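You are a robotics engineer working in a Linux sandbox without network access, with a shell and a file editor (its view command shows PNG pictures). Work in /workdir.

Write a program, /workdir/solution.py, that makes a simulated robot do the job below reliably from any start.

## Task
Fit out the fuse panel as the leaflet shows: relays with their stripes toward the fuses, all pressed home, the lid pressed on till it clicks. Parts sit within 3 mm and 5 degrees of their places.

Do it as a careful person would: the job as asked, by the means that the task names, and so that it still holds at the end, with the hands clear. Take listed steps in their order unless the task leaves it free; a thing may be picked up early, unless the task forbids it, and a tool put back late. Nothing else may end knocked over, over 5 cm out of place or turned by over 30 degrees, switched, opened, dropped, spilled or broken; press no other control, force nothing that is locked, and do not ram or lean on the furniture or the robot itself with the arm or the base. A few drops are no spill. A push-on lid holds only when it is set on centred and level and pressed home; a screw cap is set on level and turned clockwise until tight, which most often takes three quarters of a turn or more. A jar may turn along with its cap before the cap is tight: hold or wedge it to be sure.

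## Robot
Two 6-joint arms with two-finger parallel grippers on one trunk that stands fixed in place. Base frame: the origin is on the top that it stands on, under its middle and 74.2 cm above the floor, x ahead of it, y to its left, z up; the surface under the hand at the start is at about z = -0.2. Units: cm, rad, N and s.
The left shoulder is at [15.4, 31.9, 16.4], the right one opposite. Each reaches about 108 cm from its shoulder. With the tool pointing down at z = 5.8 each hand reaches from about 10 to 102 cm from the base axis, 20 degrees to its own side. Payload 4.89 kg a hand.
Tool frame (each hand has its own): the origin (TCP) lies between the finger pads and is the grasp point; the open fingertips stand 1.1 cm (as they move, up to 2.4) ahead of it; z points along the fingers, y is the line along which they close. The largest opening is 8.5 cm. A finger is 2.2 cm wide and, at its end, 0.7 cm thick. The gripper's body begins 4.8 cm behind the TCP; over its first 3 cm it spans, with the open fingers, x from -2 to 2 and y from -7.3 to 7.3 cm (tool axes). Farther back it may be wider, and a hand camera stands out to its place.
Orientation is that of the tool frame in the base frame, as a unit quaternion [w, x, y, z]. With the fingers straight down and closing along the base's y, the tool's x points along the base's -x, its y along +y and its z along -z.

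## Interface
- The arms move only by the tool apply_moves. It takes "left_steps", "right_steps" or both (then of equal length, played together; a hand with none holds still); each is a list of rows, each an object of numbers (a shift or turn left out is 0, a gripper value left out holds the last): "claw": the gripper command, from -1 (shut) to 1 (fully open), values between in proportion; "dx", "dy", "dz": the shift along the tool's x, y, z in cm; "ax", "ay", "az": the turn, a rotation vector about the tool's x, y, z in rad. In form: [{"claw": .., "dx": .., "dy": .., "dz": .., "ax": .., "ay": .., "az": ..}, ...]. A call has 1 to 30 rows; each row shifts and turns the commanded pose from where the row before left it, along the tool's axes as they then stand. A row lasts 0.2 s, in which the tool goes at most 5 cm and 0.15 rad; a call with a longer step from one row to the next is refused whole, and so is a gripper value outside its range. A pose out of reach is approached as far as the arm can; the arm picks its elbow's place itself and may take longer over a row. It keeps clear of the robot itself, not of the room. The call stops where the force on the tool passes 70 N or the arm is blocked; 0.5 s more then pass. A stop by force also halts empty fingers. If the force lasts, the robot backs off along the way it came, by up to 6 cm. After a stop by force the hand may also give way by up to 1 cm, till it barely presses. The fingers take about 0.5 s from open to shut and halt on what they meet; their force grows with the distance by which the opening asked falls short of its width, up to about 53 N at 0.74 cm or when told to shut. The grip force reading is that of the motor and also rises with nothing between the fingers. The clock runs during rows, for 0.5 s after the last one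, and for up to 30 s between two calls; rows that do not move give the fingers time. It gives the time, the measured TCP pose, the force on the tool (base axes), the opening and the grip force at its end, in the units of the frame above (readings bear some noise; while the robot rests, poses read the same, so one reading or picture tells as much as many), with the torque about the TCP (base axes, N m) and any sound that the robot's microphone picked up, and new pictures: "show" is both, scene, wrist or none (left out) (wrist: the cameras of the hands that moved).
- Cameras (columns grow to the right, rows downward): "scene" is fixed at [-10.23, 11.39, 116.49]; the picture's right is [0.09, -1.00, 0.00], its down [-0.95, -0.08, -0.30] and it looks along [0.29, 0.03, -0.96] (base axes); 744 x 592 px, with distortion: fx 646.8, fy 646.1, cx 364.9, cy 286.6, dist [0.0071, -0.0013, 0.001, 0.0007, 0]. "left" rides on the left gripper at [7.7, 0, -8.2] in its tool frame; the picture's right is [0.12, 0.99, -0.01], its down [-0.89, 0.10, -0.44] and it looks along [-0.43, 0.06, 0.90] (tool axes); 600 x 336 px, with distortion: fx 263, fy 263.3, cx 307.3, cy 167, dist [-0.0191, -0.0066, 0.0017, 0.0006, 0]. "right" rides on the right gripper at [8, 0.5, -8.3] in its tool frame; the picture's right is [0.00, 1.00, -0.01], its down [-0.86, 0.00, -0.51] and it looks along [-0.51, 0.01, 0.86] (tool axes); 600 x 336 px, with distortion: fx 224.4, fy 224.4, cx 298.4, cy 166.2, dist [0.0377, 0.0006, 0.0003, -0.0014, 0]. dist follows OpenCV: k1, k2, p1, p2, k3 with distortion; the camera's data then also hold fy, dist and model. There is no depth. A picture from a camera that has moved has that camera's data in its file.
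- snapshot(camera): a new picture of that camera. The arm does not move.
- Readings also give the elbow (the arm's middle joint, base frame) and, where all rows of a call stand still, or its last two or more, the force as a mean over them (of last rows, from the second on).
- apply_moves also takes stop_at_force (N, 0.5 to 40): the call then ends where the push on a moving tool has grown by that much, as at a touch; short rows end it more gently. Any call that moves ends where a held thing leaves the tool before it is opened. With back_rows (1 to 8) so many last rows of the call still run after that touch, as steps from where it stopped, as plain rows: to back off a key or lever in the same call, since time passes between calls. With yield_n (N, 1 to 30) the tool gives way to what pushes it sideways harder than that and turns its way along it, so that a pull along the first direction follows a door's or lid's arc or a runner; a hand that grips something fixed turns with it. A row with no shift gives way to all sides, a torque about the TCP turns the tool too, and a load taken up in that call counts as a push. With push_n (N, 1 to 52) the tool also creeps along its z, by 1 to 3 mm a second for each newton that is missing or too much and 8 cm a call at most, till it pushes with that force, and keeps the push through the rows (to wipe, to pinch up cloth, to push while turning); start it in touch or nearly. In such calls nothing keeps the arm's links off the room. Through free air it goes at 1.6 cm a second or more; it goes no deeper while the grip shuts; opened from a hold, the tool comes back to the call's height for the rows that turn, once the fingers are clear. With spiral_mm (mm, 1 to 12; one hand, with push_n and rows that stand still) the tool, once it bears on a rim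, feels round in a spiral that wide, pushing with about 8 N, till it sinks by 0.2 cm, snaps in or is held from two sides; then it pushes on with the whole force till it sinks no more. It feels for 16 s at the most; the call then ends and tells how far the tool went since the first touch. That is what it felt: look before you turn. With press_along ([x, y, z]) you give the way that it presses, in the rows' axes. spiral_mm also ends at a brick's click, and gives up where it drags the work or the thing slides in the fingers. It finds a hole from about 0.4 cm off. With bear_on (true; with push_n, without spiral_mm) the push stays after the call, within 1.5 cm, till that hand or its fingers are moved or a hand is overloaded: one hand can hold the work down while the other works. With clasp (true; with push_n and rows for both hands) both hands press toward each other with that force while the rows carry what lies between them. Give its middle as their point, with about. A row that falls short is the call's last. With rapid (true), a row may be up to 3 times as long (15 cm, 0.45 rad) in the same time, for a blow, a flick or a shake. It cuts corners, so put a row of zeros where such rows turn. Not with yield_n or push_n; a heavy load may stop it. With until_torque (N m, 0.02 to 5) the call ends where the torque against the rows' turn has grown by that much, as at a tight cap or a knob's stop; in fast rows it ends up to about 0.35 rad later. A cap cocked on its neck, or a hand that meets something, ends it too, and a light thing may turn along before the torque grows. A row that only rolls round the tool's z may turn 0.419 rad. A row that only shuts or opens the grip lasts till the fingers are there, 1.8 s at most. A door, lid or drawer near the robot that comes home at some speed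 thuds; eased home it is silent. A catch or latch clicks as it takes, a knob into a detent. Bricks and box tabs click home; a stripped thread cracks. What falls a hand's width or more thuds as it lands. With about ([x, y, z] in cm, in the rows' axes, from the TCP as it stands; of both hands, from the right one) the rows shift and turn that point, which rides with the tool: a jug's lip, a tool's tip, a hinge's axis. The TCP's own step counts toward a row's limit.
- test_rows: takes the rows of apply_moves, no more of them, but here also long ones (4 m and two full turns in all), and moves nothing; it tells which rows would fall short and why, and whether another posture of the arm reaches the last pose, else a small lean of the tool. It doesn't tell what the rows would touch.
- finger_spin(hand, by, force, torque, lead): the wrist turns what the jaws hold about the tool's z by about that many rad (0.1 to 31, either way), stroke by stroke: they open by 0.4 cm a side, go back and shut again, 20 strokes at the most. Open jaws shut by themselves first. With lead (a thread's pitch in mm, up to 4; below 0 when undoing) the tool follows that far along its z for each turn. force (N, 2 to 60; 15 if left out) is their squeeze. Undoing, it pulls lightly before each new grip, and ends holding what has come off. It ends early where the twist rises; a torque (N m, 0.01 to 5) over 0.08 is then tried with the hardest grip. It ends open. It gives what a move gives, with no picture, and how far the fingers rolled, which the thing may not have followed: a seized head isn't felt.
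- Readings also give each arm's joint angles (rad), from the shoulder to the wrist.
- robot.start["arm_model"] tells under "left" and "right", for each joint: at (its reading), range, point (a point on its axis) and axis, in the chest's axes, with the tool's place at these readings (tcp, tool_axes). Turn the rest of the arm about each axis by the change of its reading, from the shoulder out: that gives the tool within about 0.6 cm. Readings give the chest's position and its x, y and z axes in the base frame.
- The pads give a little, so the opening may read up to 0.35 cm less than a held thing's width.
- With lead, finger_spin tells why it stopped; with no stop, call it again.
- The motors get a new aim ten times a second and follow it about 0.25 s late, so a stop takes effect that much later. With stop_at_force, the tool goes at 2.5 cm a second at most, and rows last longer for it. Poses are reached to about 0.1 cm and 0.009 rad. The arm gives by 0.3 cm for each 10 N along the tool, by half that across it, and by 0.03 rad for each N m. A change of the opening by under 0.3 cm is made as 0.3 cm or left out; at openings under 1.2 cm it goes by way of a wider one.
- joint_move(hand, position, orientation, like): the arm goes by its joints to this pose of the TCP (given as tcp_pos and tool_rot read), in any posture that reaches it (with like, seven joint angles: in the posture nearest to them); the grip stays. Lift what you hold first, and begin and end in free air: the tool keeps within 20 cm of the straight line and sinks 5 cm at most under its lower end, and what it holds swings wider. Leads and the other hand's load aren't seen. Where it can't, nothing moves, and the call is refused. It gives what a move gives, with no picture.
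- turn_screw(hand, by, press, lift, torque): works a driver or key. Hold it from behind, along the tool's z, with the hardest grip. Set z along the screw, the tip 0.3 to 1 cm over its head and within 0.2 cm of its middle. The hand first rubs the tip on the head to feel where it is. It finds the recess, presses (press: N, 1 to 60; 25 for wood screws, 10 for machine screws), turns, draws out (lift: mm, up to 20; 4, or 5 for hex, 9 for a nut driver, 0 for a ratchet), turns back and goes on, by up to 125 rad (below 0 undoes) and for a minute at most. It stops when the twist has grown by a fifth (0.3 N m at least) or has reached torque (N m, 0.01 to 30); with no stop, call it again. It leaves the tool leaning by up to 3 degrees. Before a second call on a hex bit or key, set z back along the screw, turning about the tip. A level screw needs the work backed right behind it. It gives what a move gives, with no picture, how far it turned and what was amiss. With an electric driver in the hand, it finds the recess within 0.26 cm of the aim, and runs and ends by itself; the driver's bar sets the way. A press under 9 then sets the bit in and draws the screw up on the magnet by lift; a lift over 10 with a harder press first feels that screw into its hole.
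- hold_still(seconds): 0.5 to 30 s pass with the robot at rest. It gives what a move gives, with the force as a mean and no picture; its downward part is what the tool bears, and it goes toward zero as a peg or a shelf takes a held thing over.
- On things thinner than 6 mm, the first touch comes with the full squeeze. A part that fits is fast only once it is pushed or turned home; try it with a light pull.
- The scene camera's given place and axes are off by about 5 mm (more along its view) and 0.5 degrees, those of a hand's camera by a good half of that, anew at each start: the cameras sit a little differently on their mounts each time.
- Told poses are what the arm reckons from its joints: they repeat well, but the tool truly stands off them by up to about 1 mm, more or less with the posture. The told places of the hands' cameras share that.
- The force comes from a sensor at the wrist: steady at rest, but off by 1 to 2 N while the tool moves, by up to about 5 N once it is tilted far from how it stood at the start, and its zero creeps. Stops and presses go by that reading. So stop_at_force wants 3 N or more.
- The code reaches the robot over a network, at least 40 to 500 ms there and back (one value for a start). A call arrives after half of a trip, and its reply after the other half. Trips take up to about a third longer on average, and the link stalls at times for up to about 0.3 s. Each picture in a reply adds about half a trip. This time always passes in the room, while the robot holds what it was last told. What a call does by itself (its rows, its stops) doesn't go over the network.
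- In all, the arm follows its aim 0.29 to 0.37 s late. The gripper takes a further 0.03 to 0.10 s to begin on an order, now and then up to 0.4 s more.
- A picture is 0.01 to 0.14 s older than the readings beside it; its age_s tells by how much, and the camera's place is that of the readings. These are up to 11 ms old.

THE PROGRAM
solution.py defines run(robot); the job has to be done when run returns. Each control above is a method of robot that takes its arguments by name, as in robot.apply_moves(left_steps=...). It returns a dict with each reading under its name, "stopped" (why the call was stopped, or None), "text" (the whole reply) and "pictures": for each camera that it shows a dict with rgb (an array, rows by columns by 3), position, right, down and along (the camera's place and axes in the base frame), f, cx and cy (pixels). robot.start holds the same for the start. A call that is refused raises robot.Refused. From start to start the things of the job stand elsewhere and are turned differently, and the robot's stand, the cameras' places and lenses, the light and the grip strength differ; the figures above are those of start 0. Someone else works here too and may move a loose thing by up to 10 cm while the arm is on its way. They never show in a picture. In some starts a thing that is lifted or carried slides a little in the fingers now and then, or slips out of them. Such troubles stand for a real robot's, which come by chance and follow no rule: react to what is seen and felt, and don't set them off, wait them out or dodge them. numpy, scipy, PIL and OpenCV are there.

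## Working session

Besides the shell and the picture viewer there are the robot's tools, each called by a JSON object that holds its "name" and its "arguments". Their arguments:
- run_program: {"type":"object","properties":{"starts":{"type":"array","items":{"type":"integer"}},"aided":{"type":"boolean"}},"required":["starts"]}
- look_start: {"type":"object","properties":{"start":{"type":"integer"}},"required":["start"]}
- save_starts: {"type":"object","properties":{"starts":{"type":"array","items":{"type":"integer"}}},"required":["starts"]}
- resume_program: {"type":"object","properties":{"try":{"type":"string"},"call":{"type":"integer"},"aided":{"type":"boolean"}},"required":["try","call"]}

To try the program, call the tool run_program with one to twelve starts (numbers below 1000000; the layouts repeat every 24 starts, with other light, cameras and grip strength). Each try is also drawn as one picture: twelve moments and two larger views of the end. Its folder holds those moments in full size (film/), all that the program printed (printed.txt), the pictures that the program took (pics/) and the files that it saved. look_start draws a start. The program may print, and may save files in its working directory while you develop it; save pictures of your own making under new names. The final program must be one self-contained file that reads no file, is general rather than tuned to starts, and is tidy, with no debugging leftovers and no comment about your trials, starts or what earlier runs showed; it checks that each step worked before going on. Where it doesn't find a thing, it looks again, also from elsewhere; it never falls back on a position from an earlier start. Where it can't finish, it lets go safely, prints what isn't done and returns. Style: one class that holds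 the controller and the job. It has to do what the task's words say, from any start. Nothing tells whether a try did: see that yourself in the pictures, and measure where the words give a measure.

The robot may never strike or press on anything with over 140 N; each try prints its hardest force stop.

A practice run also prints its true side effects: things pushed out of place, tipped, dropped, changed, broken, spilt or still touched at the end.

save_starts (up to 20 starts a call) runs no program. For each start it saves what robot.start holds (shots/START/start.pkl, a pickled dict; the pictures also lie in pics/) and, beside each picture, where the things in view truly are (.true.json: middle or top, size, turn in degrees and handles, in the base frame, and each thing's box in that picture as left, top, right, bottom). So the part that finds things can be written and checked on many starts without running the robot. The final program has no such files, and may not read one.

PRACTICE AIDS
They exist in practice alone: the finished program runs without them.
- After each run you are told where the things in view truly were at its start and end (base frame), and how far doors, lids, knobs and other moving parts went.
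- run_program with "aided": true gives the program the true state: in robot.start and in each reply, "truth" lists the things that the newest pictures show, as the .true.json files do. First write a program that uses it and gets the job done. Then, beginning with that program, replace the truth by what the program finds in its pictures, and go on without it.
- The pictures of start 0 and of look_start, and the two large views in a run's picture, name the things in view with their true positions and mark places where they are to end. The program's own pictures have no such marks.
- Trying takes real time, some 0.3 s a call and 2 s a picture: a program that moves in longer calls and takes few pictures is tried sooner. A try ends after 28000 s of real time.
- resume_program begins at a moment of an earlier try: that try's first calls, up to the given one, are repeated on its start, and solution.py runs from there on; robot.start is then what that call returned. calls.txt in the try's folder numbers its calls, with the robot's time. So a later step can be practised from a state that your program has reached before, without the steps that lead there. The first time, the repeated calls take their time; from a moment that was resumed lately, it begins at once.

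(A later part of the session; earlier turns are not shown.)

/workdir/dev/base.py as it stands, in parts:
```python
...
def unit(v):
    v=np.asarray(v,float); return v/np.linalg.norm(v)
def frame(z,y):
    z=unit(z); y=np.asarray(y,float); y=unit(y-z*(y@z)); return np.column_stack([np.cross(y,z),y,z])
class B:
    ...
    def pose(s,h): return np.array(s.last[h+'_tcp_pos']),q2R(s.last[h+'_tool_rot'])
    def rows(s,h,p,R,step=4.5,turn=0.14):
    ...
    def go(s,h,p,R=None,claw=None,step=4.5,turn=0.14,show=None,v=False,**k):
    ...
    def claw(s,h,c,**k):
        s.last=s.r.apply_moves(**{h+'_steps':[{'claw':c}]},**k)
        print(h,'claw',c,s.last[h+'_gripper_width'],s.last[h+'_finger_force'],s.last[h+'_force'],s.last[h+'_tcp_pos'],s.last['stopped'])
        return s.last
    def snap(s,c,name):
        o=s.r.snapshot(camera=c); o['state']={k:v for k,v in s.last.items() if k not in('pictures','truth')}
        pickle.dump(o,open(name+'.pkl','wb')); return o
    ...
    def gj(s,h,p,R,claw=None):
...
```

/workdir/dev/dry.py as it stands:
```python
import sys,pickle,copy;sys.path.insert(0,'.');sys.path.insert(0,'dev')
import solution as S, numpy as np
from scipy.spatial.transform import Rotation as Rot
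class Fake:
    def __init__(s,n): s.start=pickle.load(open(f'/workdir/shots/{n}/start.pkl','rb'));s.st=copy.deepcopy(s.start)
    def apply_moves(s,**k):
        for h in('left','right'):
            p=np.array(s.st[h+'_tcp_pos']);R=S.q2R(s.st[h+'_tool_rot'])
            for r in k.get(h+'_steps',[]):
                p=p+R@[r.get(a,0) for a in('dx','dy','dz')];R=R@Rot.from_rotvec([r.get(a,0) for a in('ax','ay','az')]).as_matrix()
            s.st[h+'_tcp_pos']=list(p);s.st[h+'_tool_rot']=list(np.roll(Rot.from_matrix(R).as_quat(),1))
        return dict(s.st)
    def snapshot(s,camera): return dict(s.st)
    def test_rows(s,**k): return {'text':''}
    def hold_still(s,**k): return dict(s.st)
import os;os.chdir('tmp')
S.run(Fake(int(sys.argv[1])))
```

View /workdir/tmp/a.png

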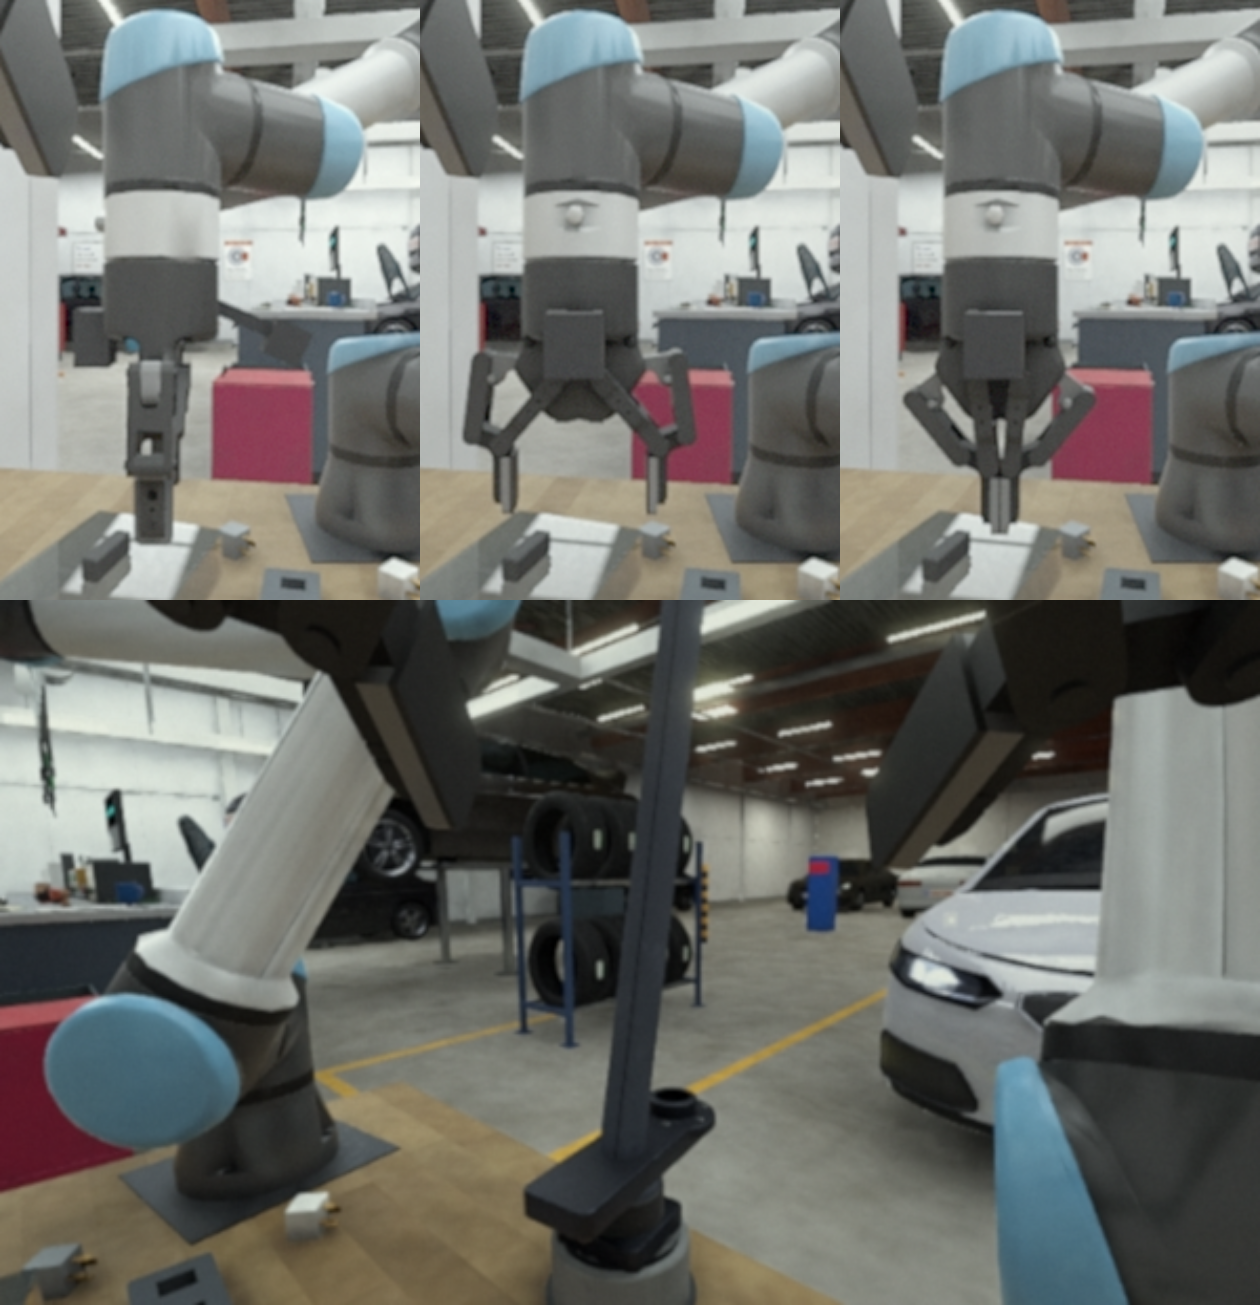

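```bash
cd /workdir && cat > dev/vis.py <<'EOF'
import numpy as np,cv2,pickle
from scipy.spatial.transform import Rotation as Rot
np.set_printoptions(precision=3,suppress=True,linewidth=170)
def cam(p):
    R=Rot.from_matrix(np.column_stack([p['right'],p['down'],p['along']])).as_matrix()
    return dict(t=np.array(p['position']),R=R,K=np.array([[p['f'],0,p['cx']],[0,p['fy'],p['cy']],[0,0,1]]),d=np.array(p['dist']),rgb=p['rgb'])
def proj(c,X):
    Y=(np.asarray(X)-c['t'])@c['R'];x=Y[...,0]/Y[...,2];y=Y[...,1]/Y[...,2];k1,k2,p1,p2,k3=c['d'];r=x*x+y*y;f=1+r*(k1+r*(k2+r*k3))
    return np.stack([(x*f+2*p1*x*y+p2*(r+2*x*x))*c['K'][0,0]+c['K'][0,2],(y*f+p1*(r+2*y*y)+2*p2*x*y)*c['K'][1,1]+c['K'][1,2]],-1)
def corr(c,v):
    c=dict(c);c['t']=c['t']+c['R']@v[:3];c['R']=c['R']@Rot.from_rotvec(v[3:6]).as_matrix();return c
def ortho(c,o,ux,uy,W,H,res):
    u,v=np.meshgrid((np.arange(W)-W/2)*res,(np.arange(H)-H/2)*res);P=proj(c,o+u[...,None]*ux+v[...,None]*uy).astype(np.float32)
    return cv2.remap(c['rgb'],P[...,0],P[...,1],cv2.INTER_CUBIC)
def load(f,c=None):
    o=pickle.load(open(f,'rb'));return cam(o['pictures'][c] if c else list(o['pictures'].values())[0])
EOF
python3 -c "
import sys;sys.path.insert(0,'dev')
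from vis import *
c=load('runs/006_start0/cal_left0.pkl')
a=np.radians(-4.0);ux=np.array([np.sin(a),-np.cos(a),0]);uy=-np.array([np.cos(a),np.sin(a),0])
im=ortho(c,np.array([29.5,7.5,3.]),ux,uy,1300,900,.02)[:,:,::-1].copy()
for i in range(0,1300,100): cv2.line(im,(i,0),(i,10),(0,0,255));cv2.line(im,(0,i),(10,i),(0,0,255))
cv2.imwrite('tmp/a.png',im)
"
```

```text
(no output)
```

View /workdir/tmp/a.png

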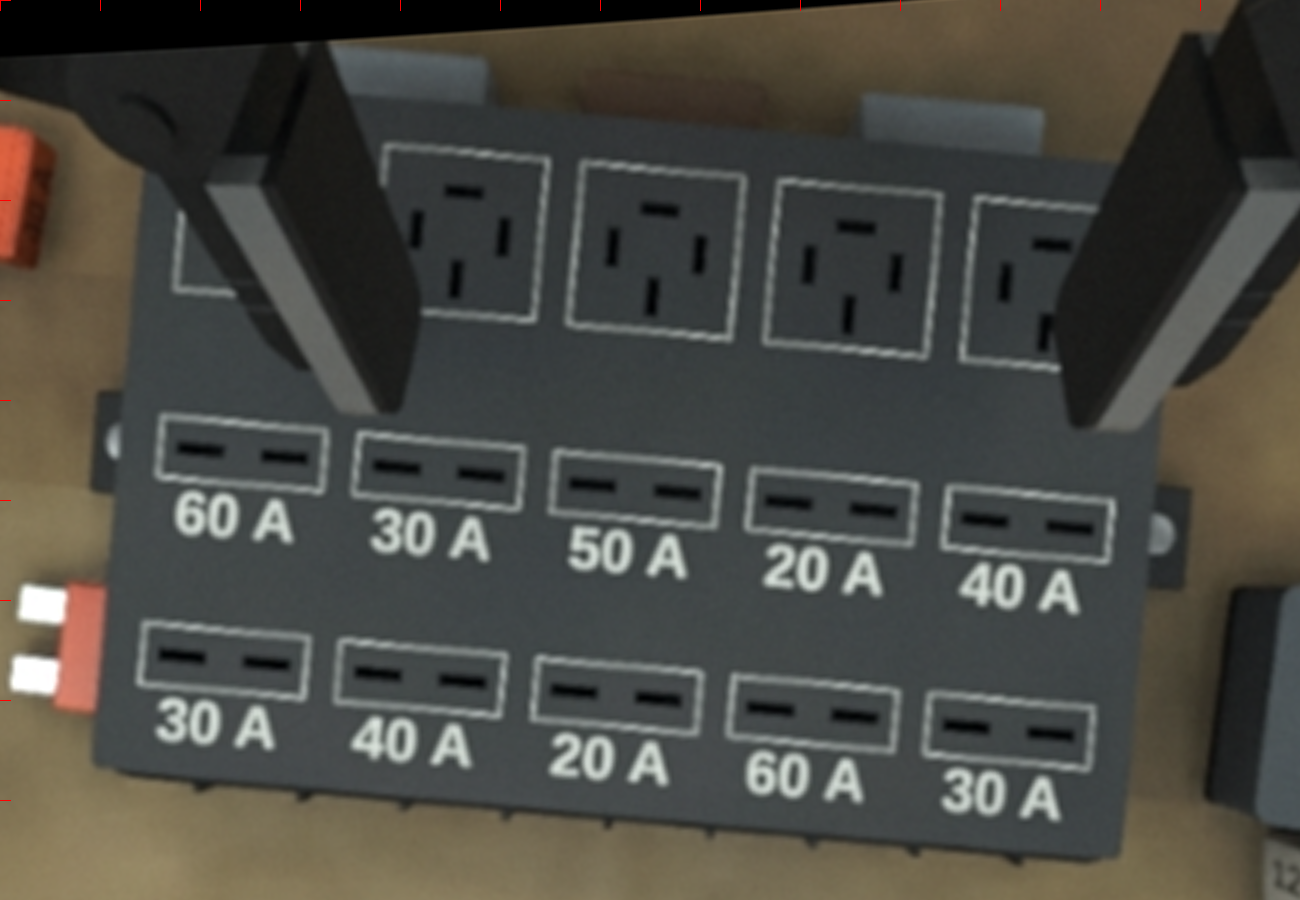

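```bash
cd /workdir && cat > dev/ba0.py <<'EOF'
import sys;sys.path.insert(0,'dev')
from vis import *
from scipy.optimize import least_squares
from scipy.ndimage import map_coordinates
def model(g):
    pitch,r0,r1,r2,a,b,fw,fh=g;P=[];N=[]
    for v,(w,h) in zip((r0,r1,r2),((a,b),(fw,fh),(fw,fh))):
        for i in range(5):
            u=(i-2)*pitch
            for s in(-1,1):
                for t in(-.25,.25): P.append((u+t*w,v+s*h/2));N.append((0,1))
                for t in((-.25,.25) if h>2 else (0,)): P.append((u+s*w/2,v+t*h));N.append((1,0))
    return np.array(P),np.array(N,float)
def world(pose,P):
    a=pose[3];return pose[:3]+P[...,:1]*np.array([np.sin(a),-np.cos(a),0])+P[...,1:2]*np.array([np.cos(a),np.sin(a),0])
def measure(c,pose,g,rng):
    P,N=model(g);T=N[:,::-1];o=np.arange(-rng-.2,rng+.201,.02);t=np.linspace(-.35,.35,9)
    X=P[:,None,None]+o[None,:,None,None]*N[:,None,None]+t[None,None,:,None]*T[:,None,None]
    uv=proj(c,world(pose,X));G=c['rgb'].astype(float).mean(2);I=map_coordinates(G,[uv[...,1],uv[...,0]],order=3,cval=0).mean(2)
    Rr=I[:,10:-10]-np.maximum(I[:,:-20],I[:,20:]);k=Rr.argmax(1);ok=Rr.max(1)>20;off=[]
    for i in range(len(P)):
        w=I[i,k[i]:k[i]+21];w=np.clip(w-(w.max()+max(w[0],w[-1]))/2,0,None)+1e-9;off.append((w*o[k[i]:k[i]+21]).sum()/w.sum())
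    Q=P+np.array(off)[:,None]*N;m=proj(c,world(pose,Q));tt=proj(c,world(pose,Q+.1*T))-m;n=np.stack([-tt[:,1],tt[:,0]],1);n/=np.linalg.norm(n,axis=1)[:,None]
    return ok,m,n
if __name__=='__main__':
  out={}
  for h in('left','right'):
    C=[load(f'runs/006_start0/cal_{h}{i}.pkl') for i in range(7)]
    g=np.array([3.94,4.32,-.46,-4.6,3.3,3.3,3.35,1.27]);pose=np.array([29.22,7.78,3,np.radians(-9.2)])
    M=[]
    for c in C:
        best=None;P,N=model(g);G=cv2.morphologyEx(c['rgb'].mean(2).astype(np.float32),cv2.MORPH_TOPHAT,np.ones((7,7)))
        for dx in np.arange(-1,1,.1):
            for dy in np.arange(-1,1,.1):
                for dz in np.arange(-1,1,.2):
                    uv=proj(c,world(pose+[dx,dy,dz,0],P));sc=np.minimum(map_coordinates(G,uv.T[::-1],order=1),50).sum()
                    if best is None or sc>best[0]: best=(sc,pose+[dx,dy,dz,0])
        M.append(measure(c,best[1],g,.16));print(best,M[-1][0].sum())
    def res(x):
        gg=np.insert(x[10:],2,-.46);P,N=model(gg);X=world(x[:4],P)
        return [((proj(corr(c,x[4:10]),X)-m)*n).sum(1)[ok] for c,(ok,m,n) in zip(C,M)]
    r=least_squares(lambda x:np.concatenate(res(x)),np.r_[pose,np.zeros(6),np.delete(g,2)],loss='soft_l1',f_scale=.3)
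    print(h,r.x[:4],r.x[4:10],r.x[10:],[round(e.std(),2) for e in res(r.x)]);out[h]=r.x
  pickle.dump(out,open('tmp/cal0.pkl','wb'))
EOF
python3 dev/ba0.py
```

```text
(np.float32(4247.48), array([29.22 ,  7.78 ,  3.   , -0.161])) 88
(np.float32(3851.6208), array([29.02 ,  8.08 ,  3.   , -0.161])) 88
(np.float32(4285.7437), array([29.02 ,  7.48 ,  3.   , -0.161])) 96
(np.float32(3938.6753), array([29.52 ,  7.78 ,  3.2  , -0.161])) 90
(np.float32(3998.898), array([29.22 ,  7.38 ,  3.   , -0.161])) 93
(np.float32(3972.3857), array([29.22 ,  8.18 ,  3.   , -0.161])) 89
(np.float32(3798.4895), array([29.22 ,  7.78 ,  2.4  , -0.161])) 89Traceback (most recent call last):
  File "/workdir/dev/ba0.py", line 42, in <module>
    r=least_squares(lambda x:np.concatenate(res(x)),np.r_[pose,np.zeros(6),np.delete(g,2)],loss='soft_l1',f_scale=.3)
    return func(*args, **kwargs)
    result = trf(vector_fun.fun, vector_fun.jac, x0, f0, J0, lb, ub, ftol, xtol,
                 gtol, max_nfev, x_scale, loss_function, tr_solver,
                 tr_options.copy(), verbose, callback=callback_wrapped)
    return trf_no_bounds(
        fun, jac, x0, f0, J0, ftol, xtol, gtol, max_nfev, x_scale,
        loss_function, tr_solver, tr_options, verbose, callback=callback)
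    f_new = fun(x_new)
    self._update_fun()
    ~~~~~~~~~~~~~~~~^^
    self.f = self.fun_wrapped(xp_copy(self.x))
             ~~~~~~~~~~~~~~~~^^^^^^^^^^^^^^^^^
    return np.atleast_1d(self.fun(x))
                         ~~~~~~~~^^^
    return self.f(x, *self.args, **self.kwargs)
           ~~~~~~^^^^^^^^^^^^^^^^^^^^^^^^^^^^^^
  File "/workdir/dev/ba0.py", line 42, in <lambda>
    r=least_squares(lambda x:np.concatenate(res(x)),np.r_[pose,np.zeros(6),np.delete(g,2)],loss='soft_l1',f_scale=.3)
                                            ~~~^^^
  File "/workdir/dev/ba0.py", line 41, in res
    return [((proj(corr(c,x[4:10]),X)-m)*n).sum(1)[ok] for c,(ok,m,n) in zip(C,M)]
              ~~~~~~~~~~~~~~~~~~~~~~~^~
ValueError: operands could not be broadcast together with shapes (90,2) (100,2) 
```

```bash
cd /workdir && sed -i 's/if h>2 else/if v==r0 else/; s/;print(best,M\[-1\]\[0\].sum())//' dev/ba0.py && python3 dev/ba0.py 2>&1 | tail -3
```

```text
left [28.87   7.791  3.832 -0.152] [-0.085 -0.242 -0.104 -0.     0.004 -0.008] [ 3.786  4.13  -4.446  3.105  3.107  3.154  1.162] [np.float64(0.16), np.float64(0.16), np.float64(0.11), np.float64(0.11), np.float64(0.15), np.float64(0.15), np.float64(0.12)]
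right [28.932  7.75   3.842 -0.156] [ 0.167 -0.247  0.111 -0.007  0.007 -0.001] [ 3.793  4.143 -4.451  3.11   3.116  3.159  1.163] [np.float64(0.12), np.float64(0.09), np.float64(0.13), np.float64(0.12), np.float64(0.11), np.float64(0.15), np.float64(0.12)]
```

```bash
cd /workdir && python3 -c "
import sys;sys.path.insert(0,'dev')
from vis import *
cal=pickle.load(open('tmp/cal0.pkl','rb'))
ims=[]
for h,i in (('right',6),('right',1),('right',2),('left',1),('left',2),('left',0),('right',0),('right',3),('right',4),('right',5)):
    x=cal[h];c=corr(load(f'runs/006_start0/cal_{h}{i}.pkl'),x[4:10]);a=x[3]
    ux=np.array([np.sin(a),-np.cos(a),0]);uy=-np.array([np.cos(a),np.sin(a),0])
    ims.append(ortho(c,x[:3],ux,uy,1300,900,.02))
im=np.median(ims,0).astype(np.uint8)
b=im[...,0].astype(float)-im[...,2]
def e(p,o): 
    d=np.abs(np.gradient(cv2.GaussianBlur(p[None],(0,0),2)[0]));return (d.argmax()+o)*.02
print('u edges',e(b[300:380,130:190].mean(0),130-650),e(b[600:750,1110:1170].mean(0),1110-650),'v',-e(b[90:140,1020:1100].mean(1),90-450),-e(b[760:820,300:1000].mean(1),760-450))
x=cal['right'];a=x[3];ux=np.array([np.sin(a),-np.cos(a),0]);uy=-np.array([np.cos(a),np.sin(a),0])
c=corr(load('runs/004_start0/p1.pkl'),x[4:10]);im2=ortho(c,x[:3]-[0,0,3.6],ux,uy,750,500,.04)
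c=corr(load('runs/004_start0/p2.pkl'),x[4:10]);im3=ortho(c,x[:3]+6.9*uy-[0,0,2],ux,np.array([0,0,-1.]),750,200,.04)
c=load('runs/006_start0/s1.pkl')
d=pickle.load(open('shots/5/start.pkl','rb'))['pictures']['scene']['rgb'][190:330,235:395]
o=np.zeros((900,1400,3),np.uint8);o[:450,:650]=cv2.resize(im,(650,450));o[:500,650:]=im2;o[500:700,650:]=im3;o[450:870,:480]=cv2.resize(d,None,fx=3,fy=3,interpolation=cv2.INTER_CUBIC)
cv2.imwrite('tmp/a.png',(255*(o[:,:,::-1]/255.)**.7).astype(np.uint8))
"
```

```text
u edges -9.96 9.94 v 6.66 -6.82
```

View /workdir/tmp/a.png

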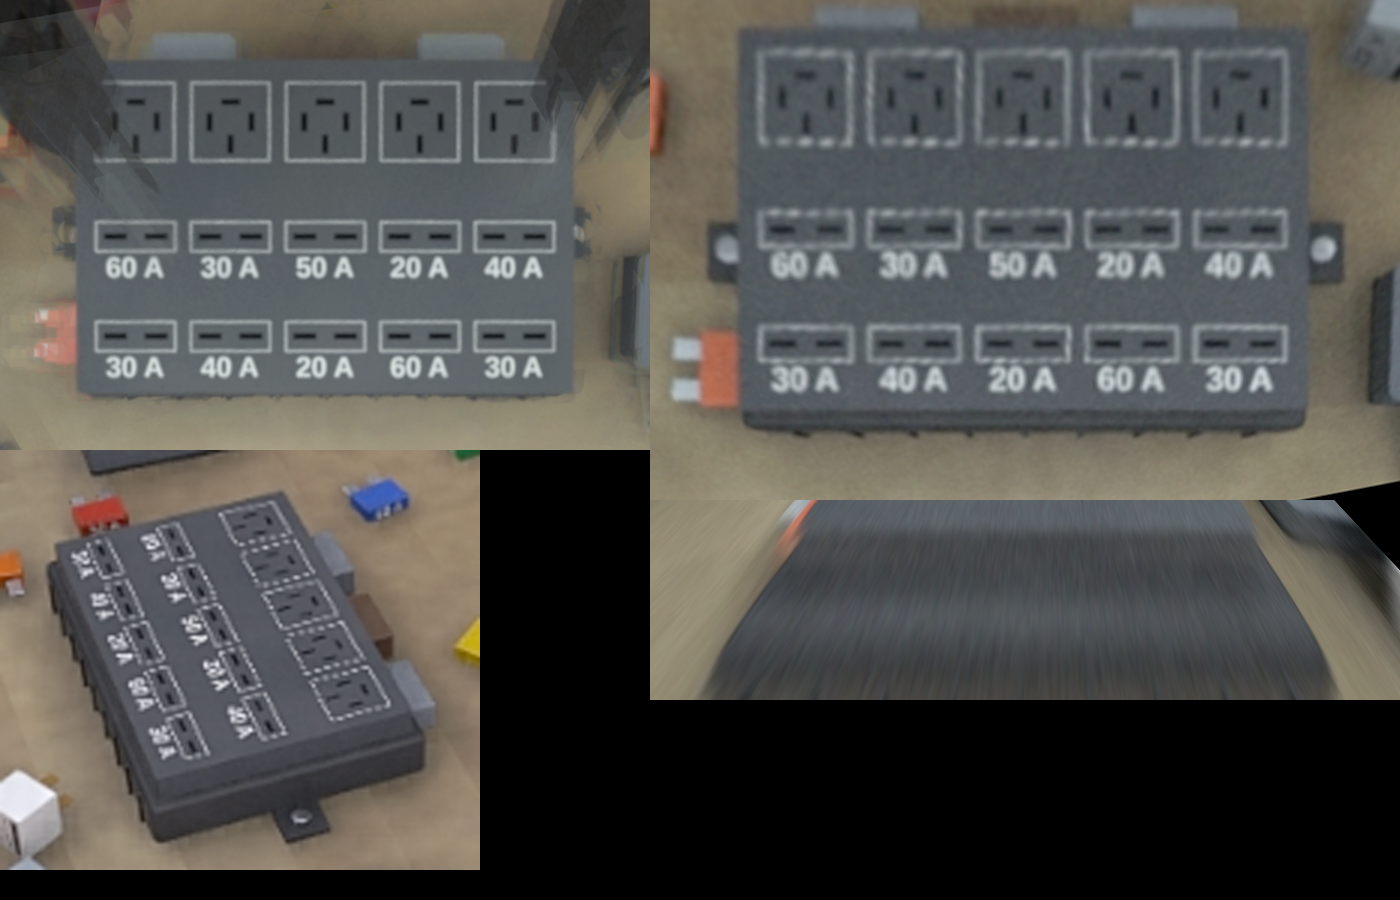

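```bash
cd /workdir && cat >> dev/base.py <<'EOF'
    def tell(s,h,near=None):
        o=s.last;print('   ',{k:v for k,v in o.items() if k not in('pictures','truth','text') and not k.startswith(('left','right','chest'))},o[h+'_tcp_pos'],o[h+'_force'],o[h+'_wrist_torque'],o[h+'_gripper_width'])
    def true(s,name,near):
        o=s.r.snapshot(camera='scene');T=[t for t in o['truth'] if t['name']==name]
        t=min(T,key=lambda t:np.linalg.norm(np.array(t['centre'])-near));print('   TRUE',t['centre'],t['yaw'],t['tilt'],t['foot_top_z'])
def tip(w): return 2.43-5.715*(1-np.sqrt(1-((w/2-.55)/5.715)**2))
def cl(w): return w/4.25-1
PAN={'left':([28.81,7.80,3.83],-.152),'right':([28.87,7.76,3.84],-.156)}
def seat(h,row,i):
    c,a=PAN[h];U=np.array([np.sin(a),-np.cos(a),0]);V=np.array([np.cos(a),np.sin(a),0])
    return np.array(c)+.997*((i-2)*3.8*U+(4.2,-.4,-4.4)[row]*V),U,V
EOF
cat dev/kin.py dev/base.py - > solution.py <<'EOF'
def run(robot):
    b=B(robot);t0=time.time()
    D=frame([0,0,-1],[0,1,0])
    b.go('right',[35,0,30],D)
    a=np.array([np.cos(np.radians(80)),np.sin(np.radians(80)),0]);body=np.array([43,6.1,.25])-.63*a
    RA=frame([0,0,-1],np.cross([0,0,-1],a))
    pA=body+[0,0,-.45+.1+tip(2.9)]
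    b.gj('right',pA+[0,0,6],RA,claw=cl(4.4));b.snap('right','a0')
    b.go('right',pA,step=2);b.claw('right',-1);b.tell('right');b.snap('right','a1')
    b.go('right',pA+[0,0,12])
    H=np.array([33,10,16.]);zA=unit([0,1,-1]);a=unit([0,-1,-1]);RA=frame(zA,np.cross(zA,a))
    b.gj('right',H-zA*(tip(2.9)-.35),RA)
    RB=frame(a,zA);pB=H-1.08*a+1.5*a-tip(.9)*a
    b.gj('left',pB-6*a,RB,claw=cl(2.2));b.snap('left','b0')
    print(robot.test_rows(left_steps=b.rows('left',pB,RB,step=.5))['text'])
    b.go('left',pB,step=1);b.snap('left','b1');b.snap('right','a2')
    b.claw('left',-1);b.tell('left');b.tell('right');b.claw('right',cl(4.4));b.tell('left')
    b.go('right',b.cmd['right'][0]-4*zA);b.snap('left','b2');b.snap('right','a3')
    b.gj('right',[35,-30,25],D)
    s,U,V=seat('left',1,3);R=frame([0,0,-1],V)
    L=3.43-1.5+tip(.9)
    b.gj('left',s+[0,0,L+3],R);b.go('left',s+[0,0,L+.4]);b.snap('left','b3')
    for d in(0.2,0,-.2,-.4,-.6,-.8,-1,-1.2,-1.4,-1.6,-1.8,-2,-2.2,-2.4):
        o=b.go('left',s+[0,0,L+d]);b.tell('left')
        if abs(o['left_force'][2])>(10 if d>-.5 else 35): break
    b.snap('left','b4')
    b.claw('left',cl(2));b.go('left',s+[0,0,10]);o=b.snap('left','b5')
    print([t for t in o['truth'] if t['centre'][2]>3 and t['name']=='blade fuse'])
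EOF
python3 dev/dry.py 0 2>&1| grep ' J ' | cut -c1-170 | sed 's/err.*q/q/'
```

```text
right J t 0.0 -> [42.89  5.48  8.26] q [0.69 0.41 1.79 2.2  1.57 2.43] None
right J t 0.0 -> [33.    8.58 17.42] q [ 0.58  0.13  2.27  2.89  0.94 -0.83] None
left J t 0.0 -> [33.   15.66 21.66] q [-0.16 -0.54  2.44  1.74  0.8  -0.22] None
right J t 0.0 -> [ 35 -30  25] q [-0.05 -0.51  2.19  1.68  1.57 -0.05] None
left J t 0.0 -> [27.84  4.12 11.19] q [ 0.74  0.01  2.21  2.21  1.57 -0.99] None
```

{"name": "run_program", "arguments": {"starts": [0], "aided": true}}

```text
start 0: the program ran to its end; ended at 49 s after 41 calls; force stops 0; side effects: none; picture: runs/007_start0/film.png
truly, at the start (base frame, cm): blade fuse middle [43.0, 6.1, 0.3], turned -10.0 degrees; blade fuse middle [49.4, 29.4, 0.3], turned 141.0 degrees; blade fuse middle [10.2, 24.3, 0.3], turned 152.0 degrees; blade fuse middle [36.9, 51.4, 0.3], turned 166.0 degrees; blade fuse middle [36.8, 22.9, 0.3], turned -14.0 degrees; blade fuse middle [26.1, 20.7, 0.3], turned -10.0 degrees; blade fuse middle [43.6, 16.3, 0.3], turned 116.0 degrees; blade fuse middle [53.6, 42.6, 0.3], turned 92.0 degrees; cube relay middle [8.8, -25.6, 1.2], turned 131.0 degrees; cube relay middle [18.3, -8.0, 1.2], turned 48.0 degrees; cube relay middle [45.4, -1.4, 1.2], turned -173.0 degrees; cube relay middle [35.5, -7.9, 1.2], turned -29.0 degrees; cube relay middle [23.6, -34.3, 1.2], turned 140.0 degrees; panel lid middle [35.5, -22.6, 3.2], turned 70.0 degrees; fuse panel leaflet middle [62.6, 11.2, 13.8], turned -97.0 degrees; fuse holder middle [34.8, 35.7, 0.8], turned -99.0 degrees
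truly, at the end (base frame, cm): blade fuse middle [19.5, 40.2, 0.3], turned -63.0 degrees; blade fuse middle [27.9, 4.1, 4.3], turned 81.0 degrees; blade fuse middle [10.2, 24.3, 0.3], turned 152.0 degrees; blade fuse middle [36.8, 22.9, 0.3], turned -14.0 degrees; blade fuse middle [26.1, 20.7, 0.3], turned -10.0 degrees; blade fuse middle [43.6, 16.3, 0.3], turned 116.0 degrees; blade fuse middle [53.6, 42.6, 0.3], turned 92.0 degrees; blade fuse middle [19.6, 27.6, 0.3], turned 22.0 degrees; cube relay middle [8.8, -25.6, 1.2], turned 131.0 degrees; cube relay middle [18.3, -8.0, 1.2], turned 48.0 degrees; cube relay middle [45.4, -1.4, 1.2], turned -173.0 degrees; cube relay middle [35.5, -7.9, 1.2], turned -29.0 degrees; cube relay middle [23.6, -34.3, 1.2], turned 140.0 degrees; panel lid middle [35.5, -22.6, 3.2], turned 70.0 degrees; relay holder middle [21.0, -16.4, 0.8], turned -101.0 degrees; fuse holder middle [34.8, 35.7, 0.8], turned -99.0 degrees
 3.3] [0.06, 0.06, -0.02] 0.87
left t 37.6 -> [27.84  4.12  7.59] err [-0.01 -0.08  0.14] [ 0.003 -0.    -0.001] F [-0.9, -0.8, 4.3] w 0.87 None
    {'stopped': None, 'time': 37.6} [27.83, 4.04, 7.73] [-0.9, -0.8, 4.3] [0.06, 0.02, 0.0] 0.87
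left t 38.5 -> [27.84  4.12  7.39] err [-0.02 -0.07  0.27] [ 0.     0.    -0.001] F [-1.2, -2.0, 7.7] w 0.87 None
    {'stopped': None, 'time': 38.5} [27.82, 4.05, 7.66] [-1.2, -2.0, 7.7] [-0.02, -0.03, -0.02] 0.87
left t 39.5 -> [27.84  4.12  7.19] err [-0.   -0.07  0.27] [ 0.003 -0.    -0.001] F [-1.0, 0.3, 7.4] w 0.87 None
    {'stopped': None, 'time': 39.5} [27.84, 4.05, 7.46] [-1.0, 0.3, 7.4] [0.09, 0.05, -0.05] 0.87
left t 40.4 -> [27.84  4.12  6.99] err [ 0.01 -0.08  0.41] [ 0.     0.    -0.001] F [-1.6, -1.3, 11.6] w 0.87 None
    {'stopped': None, 'time': 40.4} [27.85, 4.04, 7.4] [-1.6, -1.3, 11.6] [0.05, 0.1, -0.03] 0.87
left t 41.3 -> [27.84  4.12  6.79] err [-0.02 -0.08  0.54] [ 0.003 -0.    -0.001] F [-2.4, 1.2, 14.8] w 0.87 None
    {'stopped': None, 'time': 41.3} [27.82, 4.04, 7.33] [-2.4, 1.2, 14.8] [0.16, 0.13, -0.02] 0.87
left t 42.2 -> [27.84  4.12  6.59] err [-0.02 -0.07  0.69] [ 0.     0.    -0.001] F [-3.3, -0.4, 17.9] w 0.87 None
    {'stopped': None, 'time': 42.2} [27.82, 4.05, 7.28] [-3.3, -0.4, 17.9] [0.15, 0.11, -0.05] 0.87
left t 43.1 -> [27.84  4.12  6.39] err [-0.01 -0.09  0.58] [-0.003  0.    -0.001] F [-3.3, -0.7, 16.1] w 0.87 None
    {'stopped': None, 'time': 43.1, 'heard': 'snap'} [27.83, 4.03, 6.97] [-3.3, -0.7, 16.1] [0.06, 0.05, -0.02] 0.87
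left t 44.0 -> [27.84  4.12  6.19] err [-0.   -0.11  0.63] [ 0.     0.    -0.001] F [-4.0, 0.0, 18.4] w 0.87 None
    {'stopped': None, 'time': 44.0} [27.84, 4.01, 6.82] [-4.0, 0.0, 18.4] [0.09, 0.0, -0.02] 0.87
left t 45.0 -> [27.84  4.12  5.99] err [-0.   -0.11  0.83] [ 0.     0.    -0.001] F [-4.6, 0.5, 21.9] w 0.87 None
    {'stopped': None, 'time': 45.0} [27.84, 4.01, 6.82] [-4.6, 0.5, 21.9] [0.12, 0.02, -0.02] 0.87
left t 45.9 -> [27.84  4.12  5.79] err [-0.   -0.11  1.03] [ 0.     0.    -0.001] F [-5.3, 1.7, 27.5] w 0.87 None
    {'stopped': None, 'time': 45.9} [27.84, 4.01, 6.82] [-5.3, 1.7, 27.5] [0.12, 0.12, -0.02] 0.87
left claw -0.5294117647058824 1.95 0.1 [-0.3, -0.3, 0.5] [27.83, 4.01, 6.81] None
left t 49.2 -> [27.84  4.12 13.83] err [0.04 0.01 0.04] [-0.002 -0.001 -0.004] F [-0.1, -0.1, 0.0] w 1.95 None
[{'name': 'blade fuse', 'centre': [27.9, 4.1, 4.3], 'size': [2.9, 0.9, 3.4], 'yaw': 81.0, 'tilt': 0, 'foot_top_z': [2.6, 6.0]}]
```

```bash
cd /workdir && head -32 runs/007_start0/printed.txt | cut -c1-150 | sed -n '3,32p'; cat > dev/mont.py <<'EOF'
import sys,pickle,cv2,numpy as np
d=sys.argv[1];ims=[]
for n in sys.argv[2:]:
    im=list(pickle.load(open(f'{d}/{n}.pkl','rb'))['pictures'].values())[0]['rgb'][::-1,::-1,::-1]
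    im=cv2.resize((255*(im[:,120:480]/255.)**.8).astype(np.uint8),(414,386),interpolation=cv2.INTER_CUBIC);cv2.putText(im,n,(5,380),0,.7,(0,0,255),2);ims.append(im)
while len(ims)%3: ims.append(ims[0]*0)
cv2.imwrite('tmp/a.png',np.vstack([np.hstack(ims[i:i+3]) for i in range(0,len(ims),3)]))
EOF
python3 dev/mont.py runs/007_start0 a0 a1 b0 b1 a2 b2 a3 b3 b5
```

```text
right t 6.5 -> [42.89  5.48  2.26] err [-0.    0.02  0.01] [-0.    -0.003  0.   ] F [-0.5, 0.4, 0.3] w 4.43 None
right claw -1 2.88 52.9 [0.3, 0.5, 0.9] [42.88, 5.5, 2.26] None
    {'stopped': None, 'time': 7.6} [42.88, 5.5, 2.26] [0.3, 0.5, 0.9] [-0.08, 0.03, 0.0] 2.88
right t 9.0 -> [42.89  5.48 14.26] err [-0.    0.01  0.01] [ 0.001 -0.002  0.   ] F [-0.1, -0.3, -0.5] w 2.88 None
right J t 15.2 -> [33.    8.58 17.42] err [-0.05  0.01 -0.01] [-0.002  0.001 -0.001] q [ 0.58  0.13  2.27  2.89  0.94 -0.83] None
left J t 18.5 -> [33.   15.66 21.66] err [ 0.03 -0.04 -0.01] [ 0.001  0.002 -0.001] q [-0.16 -0.54  2.44  1.74  0.8  -0.22] None
every row is in reach
left t 20.7 -> [33.   11.42 17.42] err [ 0.01 -0.08 -0.  ] [ 0.004  0.002 -0.001] F [0.0, -0.7, 0.0] w 2.2 None
left claw -1 0.87 52.3 [0.0, 0.0, 0.2] [33.01, 11.38, 17.42] None
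    {'stopped': None, 'time': 22.1} [33.01, 11.38, 17.42] [0.0, 0.0, 0.2] [0.21, -0.03, -0.06] 0.87
    {'stopped': None, 'time': 22.1} [32.95, 8.56, 17.42] [3.2, -1.1, 2.2] [-0.19, 0.26, 0.36] 2.88
right claw 0.03529411764705892 4.43 0.0 [3.5, -0.8, 2.3] [32.95, 8.56, 17.42] None
    {'stopped': None, 'time': 23.2} [33.02, 11.36, 17.42] [0.0, -0.6, 0.3] [0.11, -0.04, -0.01] 0.87
right t 24.1 -> [33.    5.75 20.25] err [-0.08  0.06 -0.03] [-0.     0.002 -0.001] F [3.2, -0.5, 1.8] w 4.43 None
right J t 28.1 -> [ 35 -30  25] err [-0.05  0.   -0.1 ] [0.002 0.002 0.   ] q [-0.05 -0.51  2.19  1.68  1.57 -0.05] None
left J t 32.0 -> [27.84  4.12 11.19] err [ 0.02 -0.03 -0.01] [ 0.003 -0.    -0.001] q [ 0.74  0.01  2.21  2.21  1.57 -0.99] None
left t 33.0 -> [27.84  4.12  8.59] err [ 0.02 -0.02 -0.02] [ 0.003 -0.    -0.001] F [-0.1, -0.4, -0.1] w 0.87 None
left t 34.0 -> [27.84  4.12  8.39] err [-0.   -0.01 -0.02] [ 0.003 -0.    -0.001] F [0.3, -1.0, -0.1] w 0.87 None
    {'stopped': None, 'time': 34.0} [27.84, 4.11, 8.37] [0.3, -1.0, -0.1] [0.12, 0.05, 0.01] 0.87
left t 34.9 -> [27.84  4.12  8.19] err [-0.   -0.03 -0.03] [ 0.003 -0.    -0.001] F [0.0, -0.4, 0.0] w 0.87 None
    {'stopped': None, 'time': 34.9} [27.84, 4.09, 8.16] [0.0, -0.4, 0.0] [0.05, -0.02, 0.0] 0.87
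left t 35.8 -> [27.84  4.12  7.99] err [-0.   -0.01 -0.04] [ 0.003 -0.    -0.001] F [0.2, -0.2, 0.3] w 0.87 None
    {'stopped': None, 'time': 35.8} [27.84, 4.11, 7.95] [0.2, -0.2, 0.3] [0.06, 0.07, 0.0] 0.87
left t 36.7 -> [27.84  4.12  7.79] err [-0.03 -0.06  0.08] [ 0.     0.    -0.001] F [-0.5, -1.4, 3.3] w 0.87 None
    {'stopped': None, 'time': 36.7} [27.81, 4.06, 7.87] [-0.5, -1.4, 3.3] [0.06, 0.06, -0.02] 0.87
left t 37.6 -> [27.84  4.12  7.59] err [-0.01 -0.08  0.14] [ 0.003 -0.    -0.001] F [-0.9, -0.8, 4.3] w 0.87 None
    {'stopped': None, 'time': 37.6} [27.83, 4.04, 7.73] [-0.9, -0.8, 4.3] [0.06, 0.02, 0.0] 0.87
left t 38.5 -> [27.84  4.12  7.39] err [-0.02 -0.07  0.27] [ 0.     0.    -0.001] F [-1.2, -2.0, 7.7] w 0.87 None
    {'stopped': None, 'time': 38.5} [27.82, 4.05, 7.66] [-1.2, -2.0, 7.7] [-0.02, -0.03, -0.02] 0.87
left t 39.5 -> [27.84  4.12  7.19] err [-0.   -0.07  0.27] [ 0.003 -0.    -0.001] F [-1.0, 0.3, 7.4] w 0.87 None
```

View /workdir/tmp/a.png

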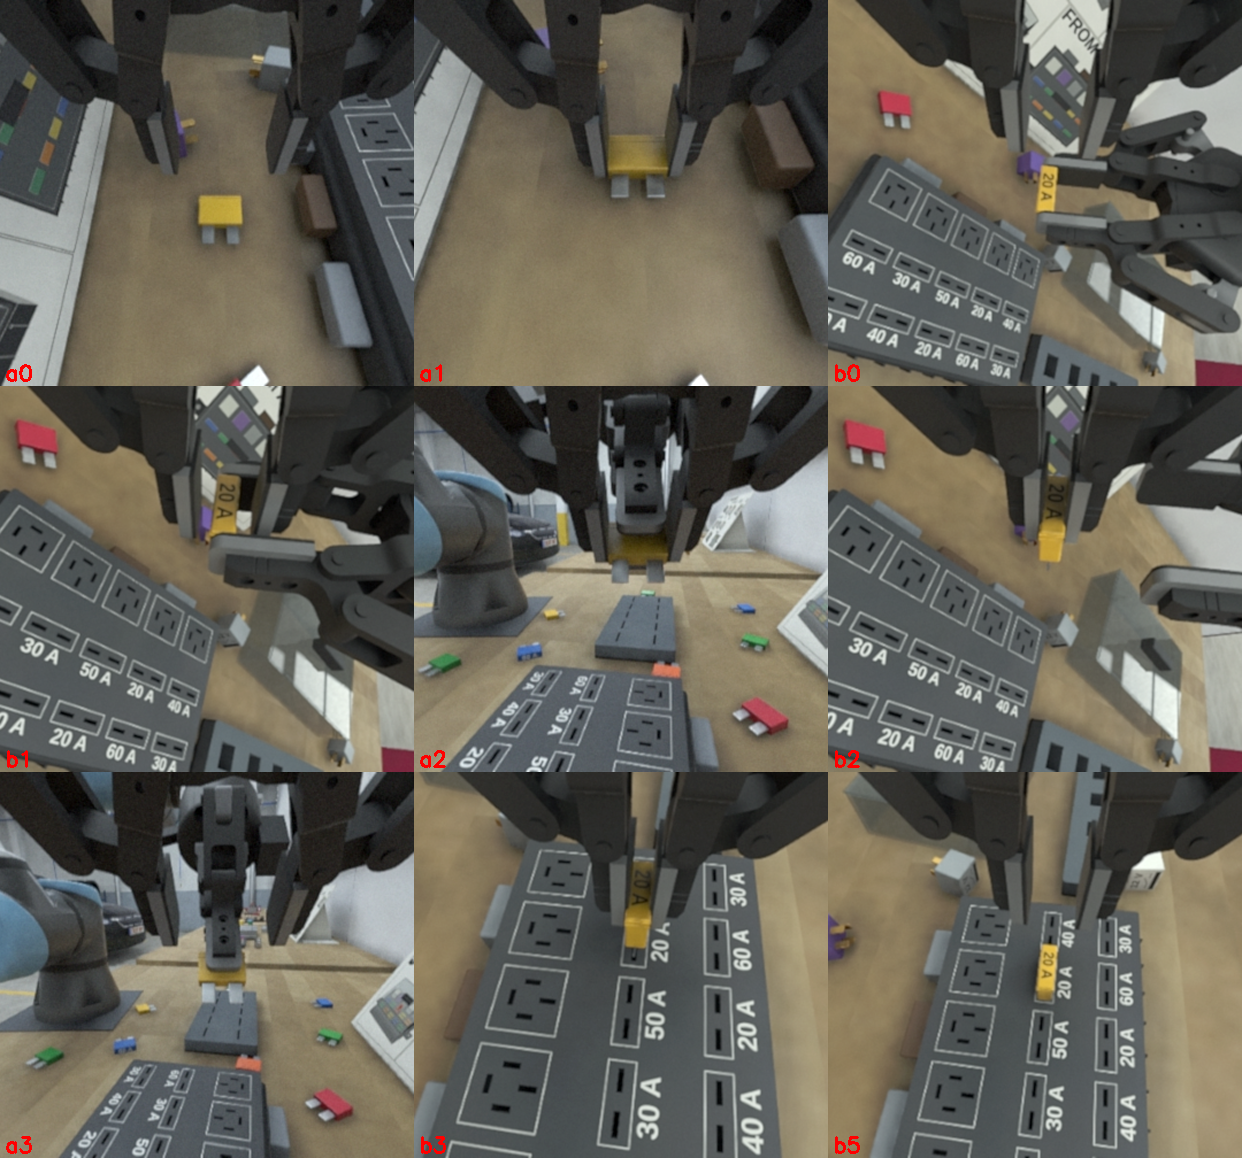

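```bash
cd /workdir && cat dev/kin.py dev/base.py - > solution.py <<'EOF'
def run(robot):
    b=B(robot);t0=time.time()
    D=frame([0,0,-1],[0,1,0])
    b.go('right',[35,0,30],D)
    for k,(c,yaw,slot,sgn,off) in enumerate([([45.4,-1.4,1.2],187,1,1,[.25,0,0]),([35.5,-7.9,1.2],-29,4,-1,[0,0,0])]):
        a=np.array([np.cos(np.radians(yaw)),np.sin(np.radians(yaw)),0]);body=np.array(c)-.6*a
        f=1 if k==0 else -1
        RA=frame([0,0,-1],f*np.cross([0,0,-1],a))
        pA=body+[0,0,-.6+tip(2.8)]
        b.gj('right',pA+[0,0,7],RA,claw=cl(4.0));b.snap('right',f'a0{k}')
        b.go('right',pA,step=1);b.claw('right',-1);b.snap('right',f'a1{k}')
        b.go('right',pA+[0,0,12])
        H=np.array([33,10,20.]);zA=unit([0,1,-1]);a=unit([0,-1,-1]);RA=frame(zA,f*np.cross(zA,a))
        b.gj('right',H-zA*(tip(2.8)-.6),RA)
        RB=frame(a,zA);pB=H-1.25*a+1.8*a-tip(2.8)*a
        b.gj('left',pB-5*a,RB,claw=cl(4.0));b.snap('left',f'b0{k}')
        print(robot.test_rows(left_steps=b.rows('left',pB,RB,step=.5))['text'])
        b.go('left',pB,step=1);b.snap('right',f'a2{k}')
        b.claw('left',-1);b.claw('right',cl(4.4))
        b.go('right',b.cmd['right'][0]-5*zA);b.snap('left',f'b2{k}');b.snap('right',f'a3{k}')
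        b.gj('right',[35,-30,25],D)
        s,U,V=seat('left',0,slot);R=frame([0,0,-1],-V*sgn);s=s+off
        L=3.7-1.8+tip(2.8)
        b.gj('left',s+[0,0,L+8],R);b.go('left',s+[0,0,L+.3]);t0=time.time()
        b.last=robot.apply_moves(left_steps=[{'dx':0}]*3,push_n=35,spiral_mm=4);b.tell('left');print('real',time.time()-t0)
        b.cmd['left']=b.pose('left')
        if k==1:
            b.go('left',b.cmd['left'][0]+[0,0,3],step=.4);b.tell('left');b.go('left',s+[0,0,L+5])
            R=frame([0,0,-1],-V);b.gj('left',s+[0,0,L+5],R);s=s+.15*U
            for d in(.3,0,-.2,-.4,-.6,-.8,-1,-1.3,-1.6,-1.9,-2.2,-2.5):
                o=b.go('left',s+[0,0,L+d]);print(o.get('heard'))
            b.cmd['left']=b.pose('left')
        b.claw('left',cl(4));b.go('left',s+[0,0,12]);o=b.snap('left',f'b5{k}')
        print([t for t in o['truth'] if t['centre'][2]>3 and t['name']=='cube relay'])
        b.gj('left',[35,40,25],D)
    u=np.array([np.cos(np.radians(70)),np.sin(np.radians(70)),0]);R=frame([0,0,-1],np.cross([0,0,-1],u))
    p=np.array([35.5,-22.6,6.6-1.3+tip(1.4)])
    b.gj('right',p+[0,0,10],R,claw=cl(4));b.snap('right','l0');b.go('right',p,step=1);b.claw('right',-1);b.snap('right','l1')
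    b.go('right',p+[0,0,10],step=2);s,U,V=seat('right',1,2);s=s+.4*V;R=frame([0,0,-1],V)
    b.go('right',[s[0],s[1],p[2]+10],R,step=3);b.snap('right','l2');b.snap('scene','l3')
    for d in(5,4.4,4.1,3.8,3.5,3.2,2.9,2.6,2.3,2,1.7,1.4,1.1,.8):
        o=b.go('right',[s[0],s[1],p[2]+d],R,step=1.5);print(o.get('heard'),o['right_wrist_torque'])
        if o['right_force'][2]>42: break
    b.cmd['right']=b.pose('right');b.claw('right',cl(4));b.go('right',s+[0,0,20]);o=b.snap('right','l4')
    print([t for t in o['truth'] if t['centre'][2]>3 and t['name']=='panel lid'])
    print(' '*3000)
EOF
python3 dev/dry.py 0 2>&1| grep -E ' J |Err' | cut -c1-170 | sed 's/err.*q/q/' | tail -12
```

```text
right J t 0.0 -> [46.   -1.33  9.97] q [0.56 0.32 1.86 2.18 1.57 0.43] None
right J t 0.0 -> [33.    8.75 21.25] q [ 0.58  0.05  2.22  2.77  0.94 -0.83] None
left J t 0.0 -> [33.   14.82 24.82] q [-0.13 -0.56  2.37  1.68  0.79 -0.18] None
right J t 0.0 -> [ 35 -30  25] q [-0.05 -0.51  2.19  1.68  1.57 -0.05] None
left J t 0.0 -> [33.77 10.91 16.1 ] q [ 0.51 -0.12  2.18  2.06  1.57  1.93] None
KeyError: 'truth'
```

{"name": "run_program", "arguments": {"starts": [0], "aided": true}}

```text
start 0: the program ran to its end; ended at 158 s after 92 calls; force stops 0; side effects: none; picture: runs/008_start0/film.png
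truly, at the start (base frame, cm): blade fuse middle [43.0, 6.1, 0.3], turned -10.0 degrees; blade fuse middle [49.4, 29.4, 0.3], turned 141.0 degrees; blade fuse middle [10.2, 24.3, 0.3], turned 152.0 degrees; blade fuse middle [36.9, 51.4, 0.3], turned 166.0 degrees; blade fuse middle [36.8, 22.9, 0.3], turned -14.0 degrees; blade fuse middle [26.1, 20.7, 0.3], turned -10.0 degrees; blade fuse middle [43.6, 16.3, 0.3], turned 116.0 degrees; blade fuse middle [53.6, 42.6, 0.3], turned 92.0 degrees; cube relay middle [8.8, -25.6, 1.2], turned 131.0 degrees; cube relay middle [18.3, -8.0, 1.2], turned 48.0 degrees; cube relay middle [45.4, -1.4, 1.2], turned -173.0 degrees; cube relay middle [35.5, -7.9, 1.2], turned -29.0 degrees; cube relay middle [23.6, -34.3, 1.2], turned 140.0 degrees; panel lid middle [35.5, -22.6, 3.2], turned 70.0 degrees; fuse panel leaflet middle [62.6, 11.2, 13.8], turned -97.0 degrees; fuse holder middle [34.8, 35.7, 0.8], turned -99.0 degrees
truly, at the end (base frame, cm): blade fuse middle [19.5, 40.2, 0.3], turned -63.0 degrees; blade fuse middle [43.0, 6.1, 0.3], turned -10.0 degrees; blade fuse middle [49.4, 29.4, 0.3], turned 141.0 degrees; blade fuse middle [10.2, 24.3, 0.3], turned 152.0 degrees; blade fuse middle [36.9, 51.4, 0.3], turned 166.0 degrees; blade fuse middle [36.8, 22.9, 0.3], turned -14.0 degrees; blade fuse middle [26.1, 20.7, 0.3], turned -10.0 degrees; blade fuse middle [43.6, 16.3, 0.3], turned 116.0 degrees; blade fuse middle [53.6, 42.6, 0.3], turned 92.0 degrees; cube relay middle [8.8, -25.6, 1.2], turned 131.0 degrees; cube relay middle [18.3, -8.0, 1.2], turned 48.0 degrees; cube relay middle [41.1, -7.9, 1.2], turned -173.0 degrees; cube relay middle [32.2, 0.0, 5.4], turned -13.0 degrees; cube relay middle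 [23.6, -34.3, 1.2], turned 140.0 degrees; panel lid middle [28.9, 7.9, 6.3], turned 81.0 degrees; fuse holder middle [34.8, 35.7, 0.8], turned -99.0 degrees
```

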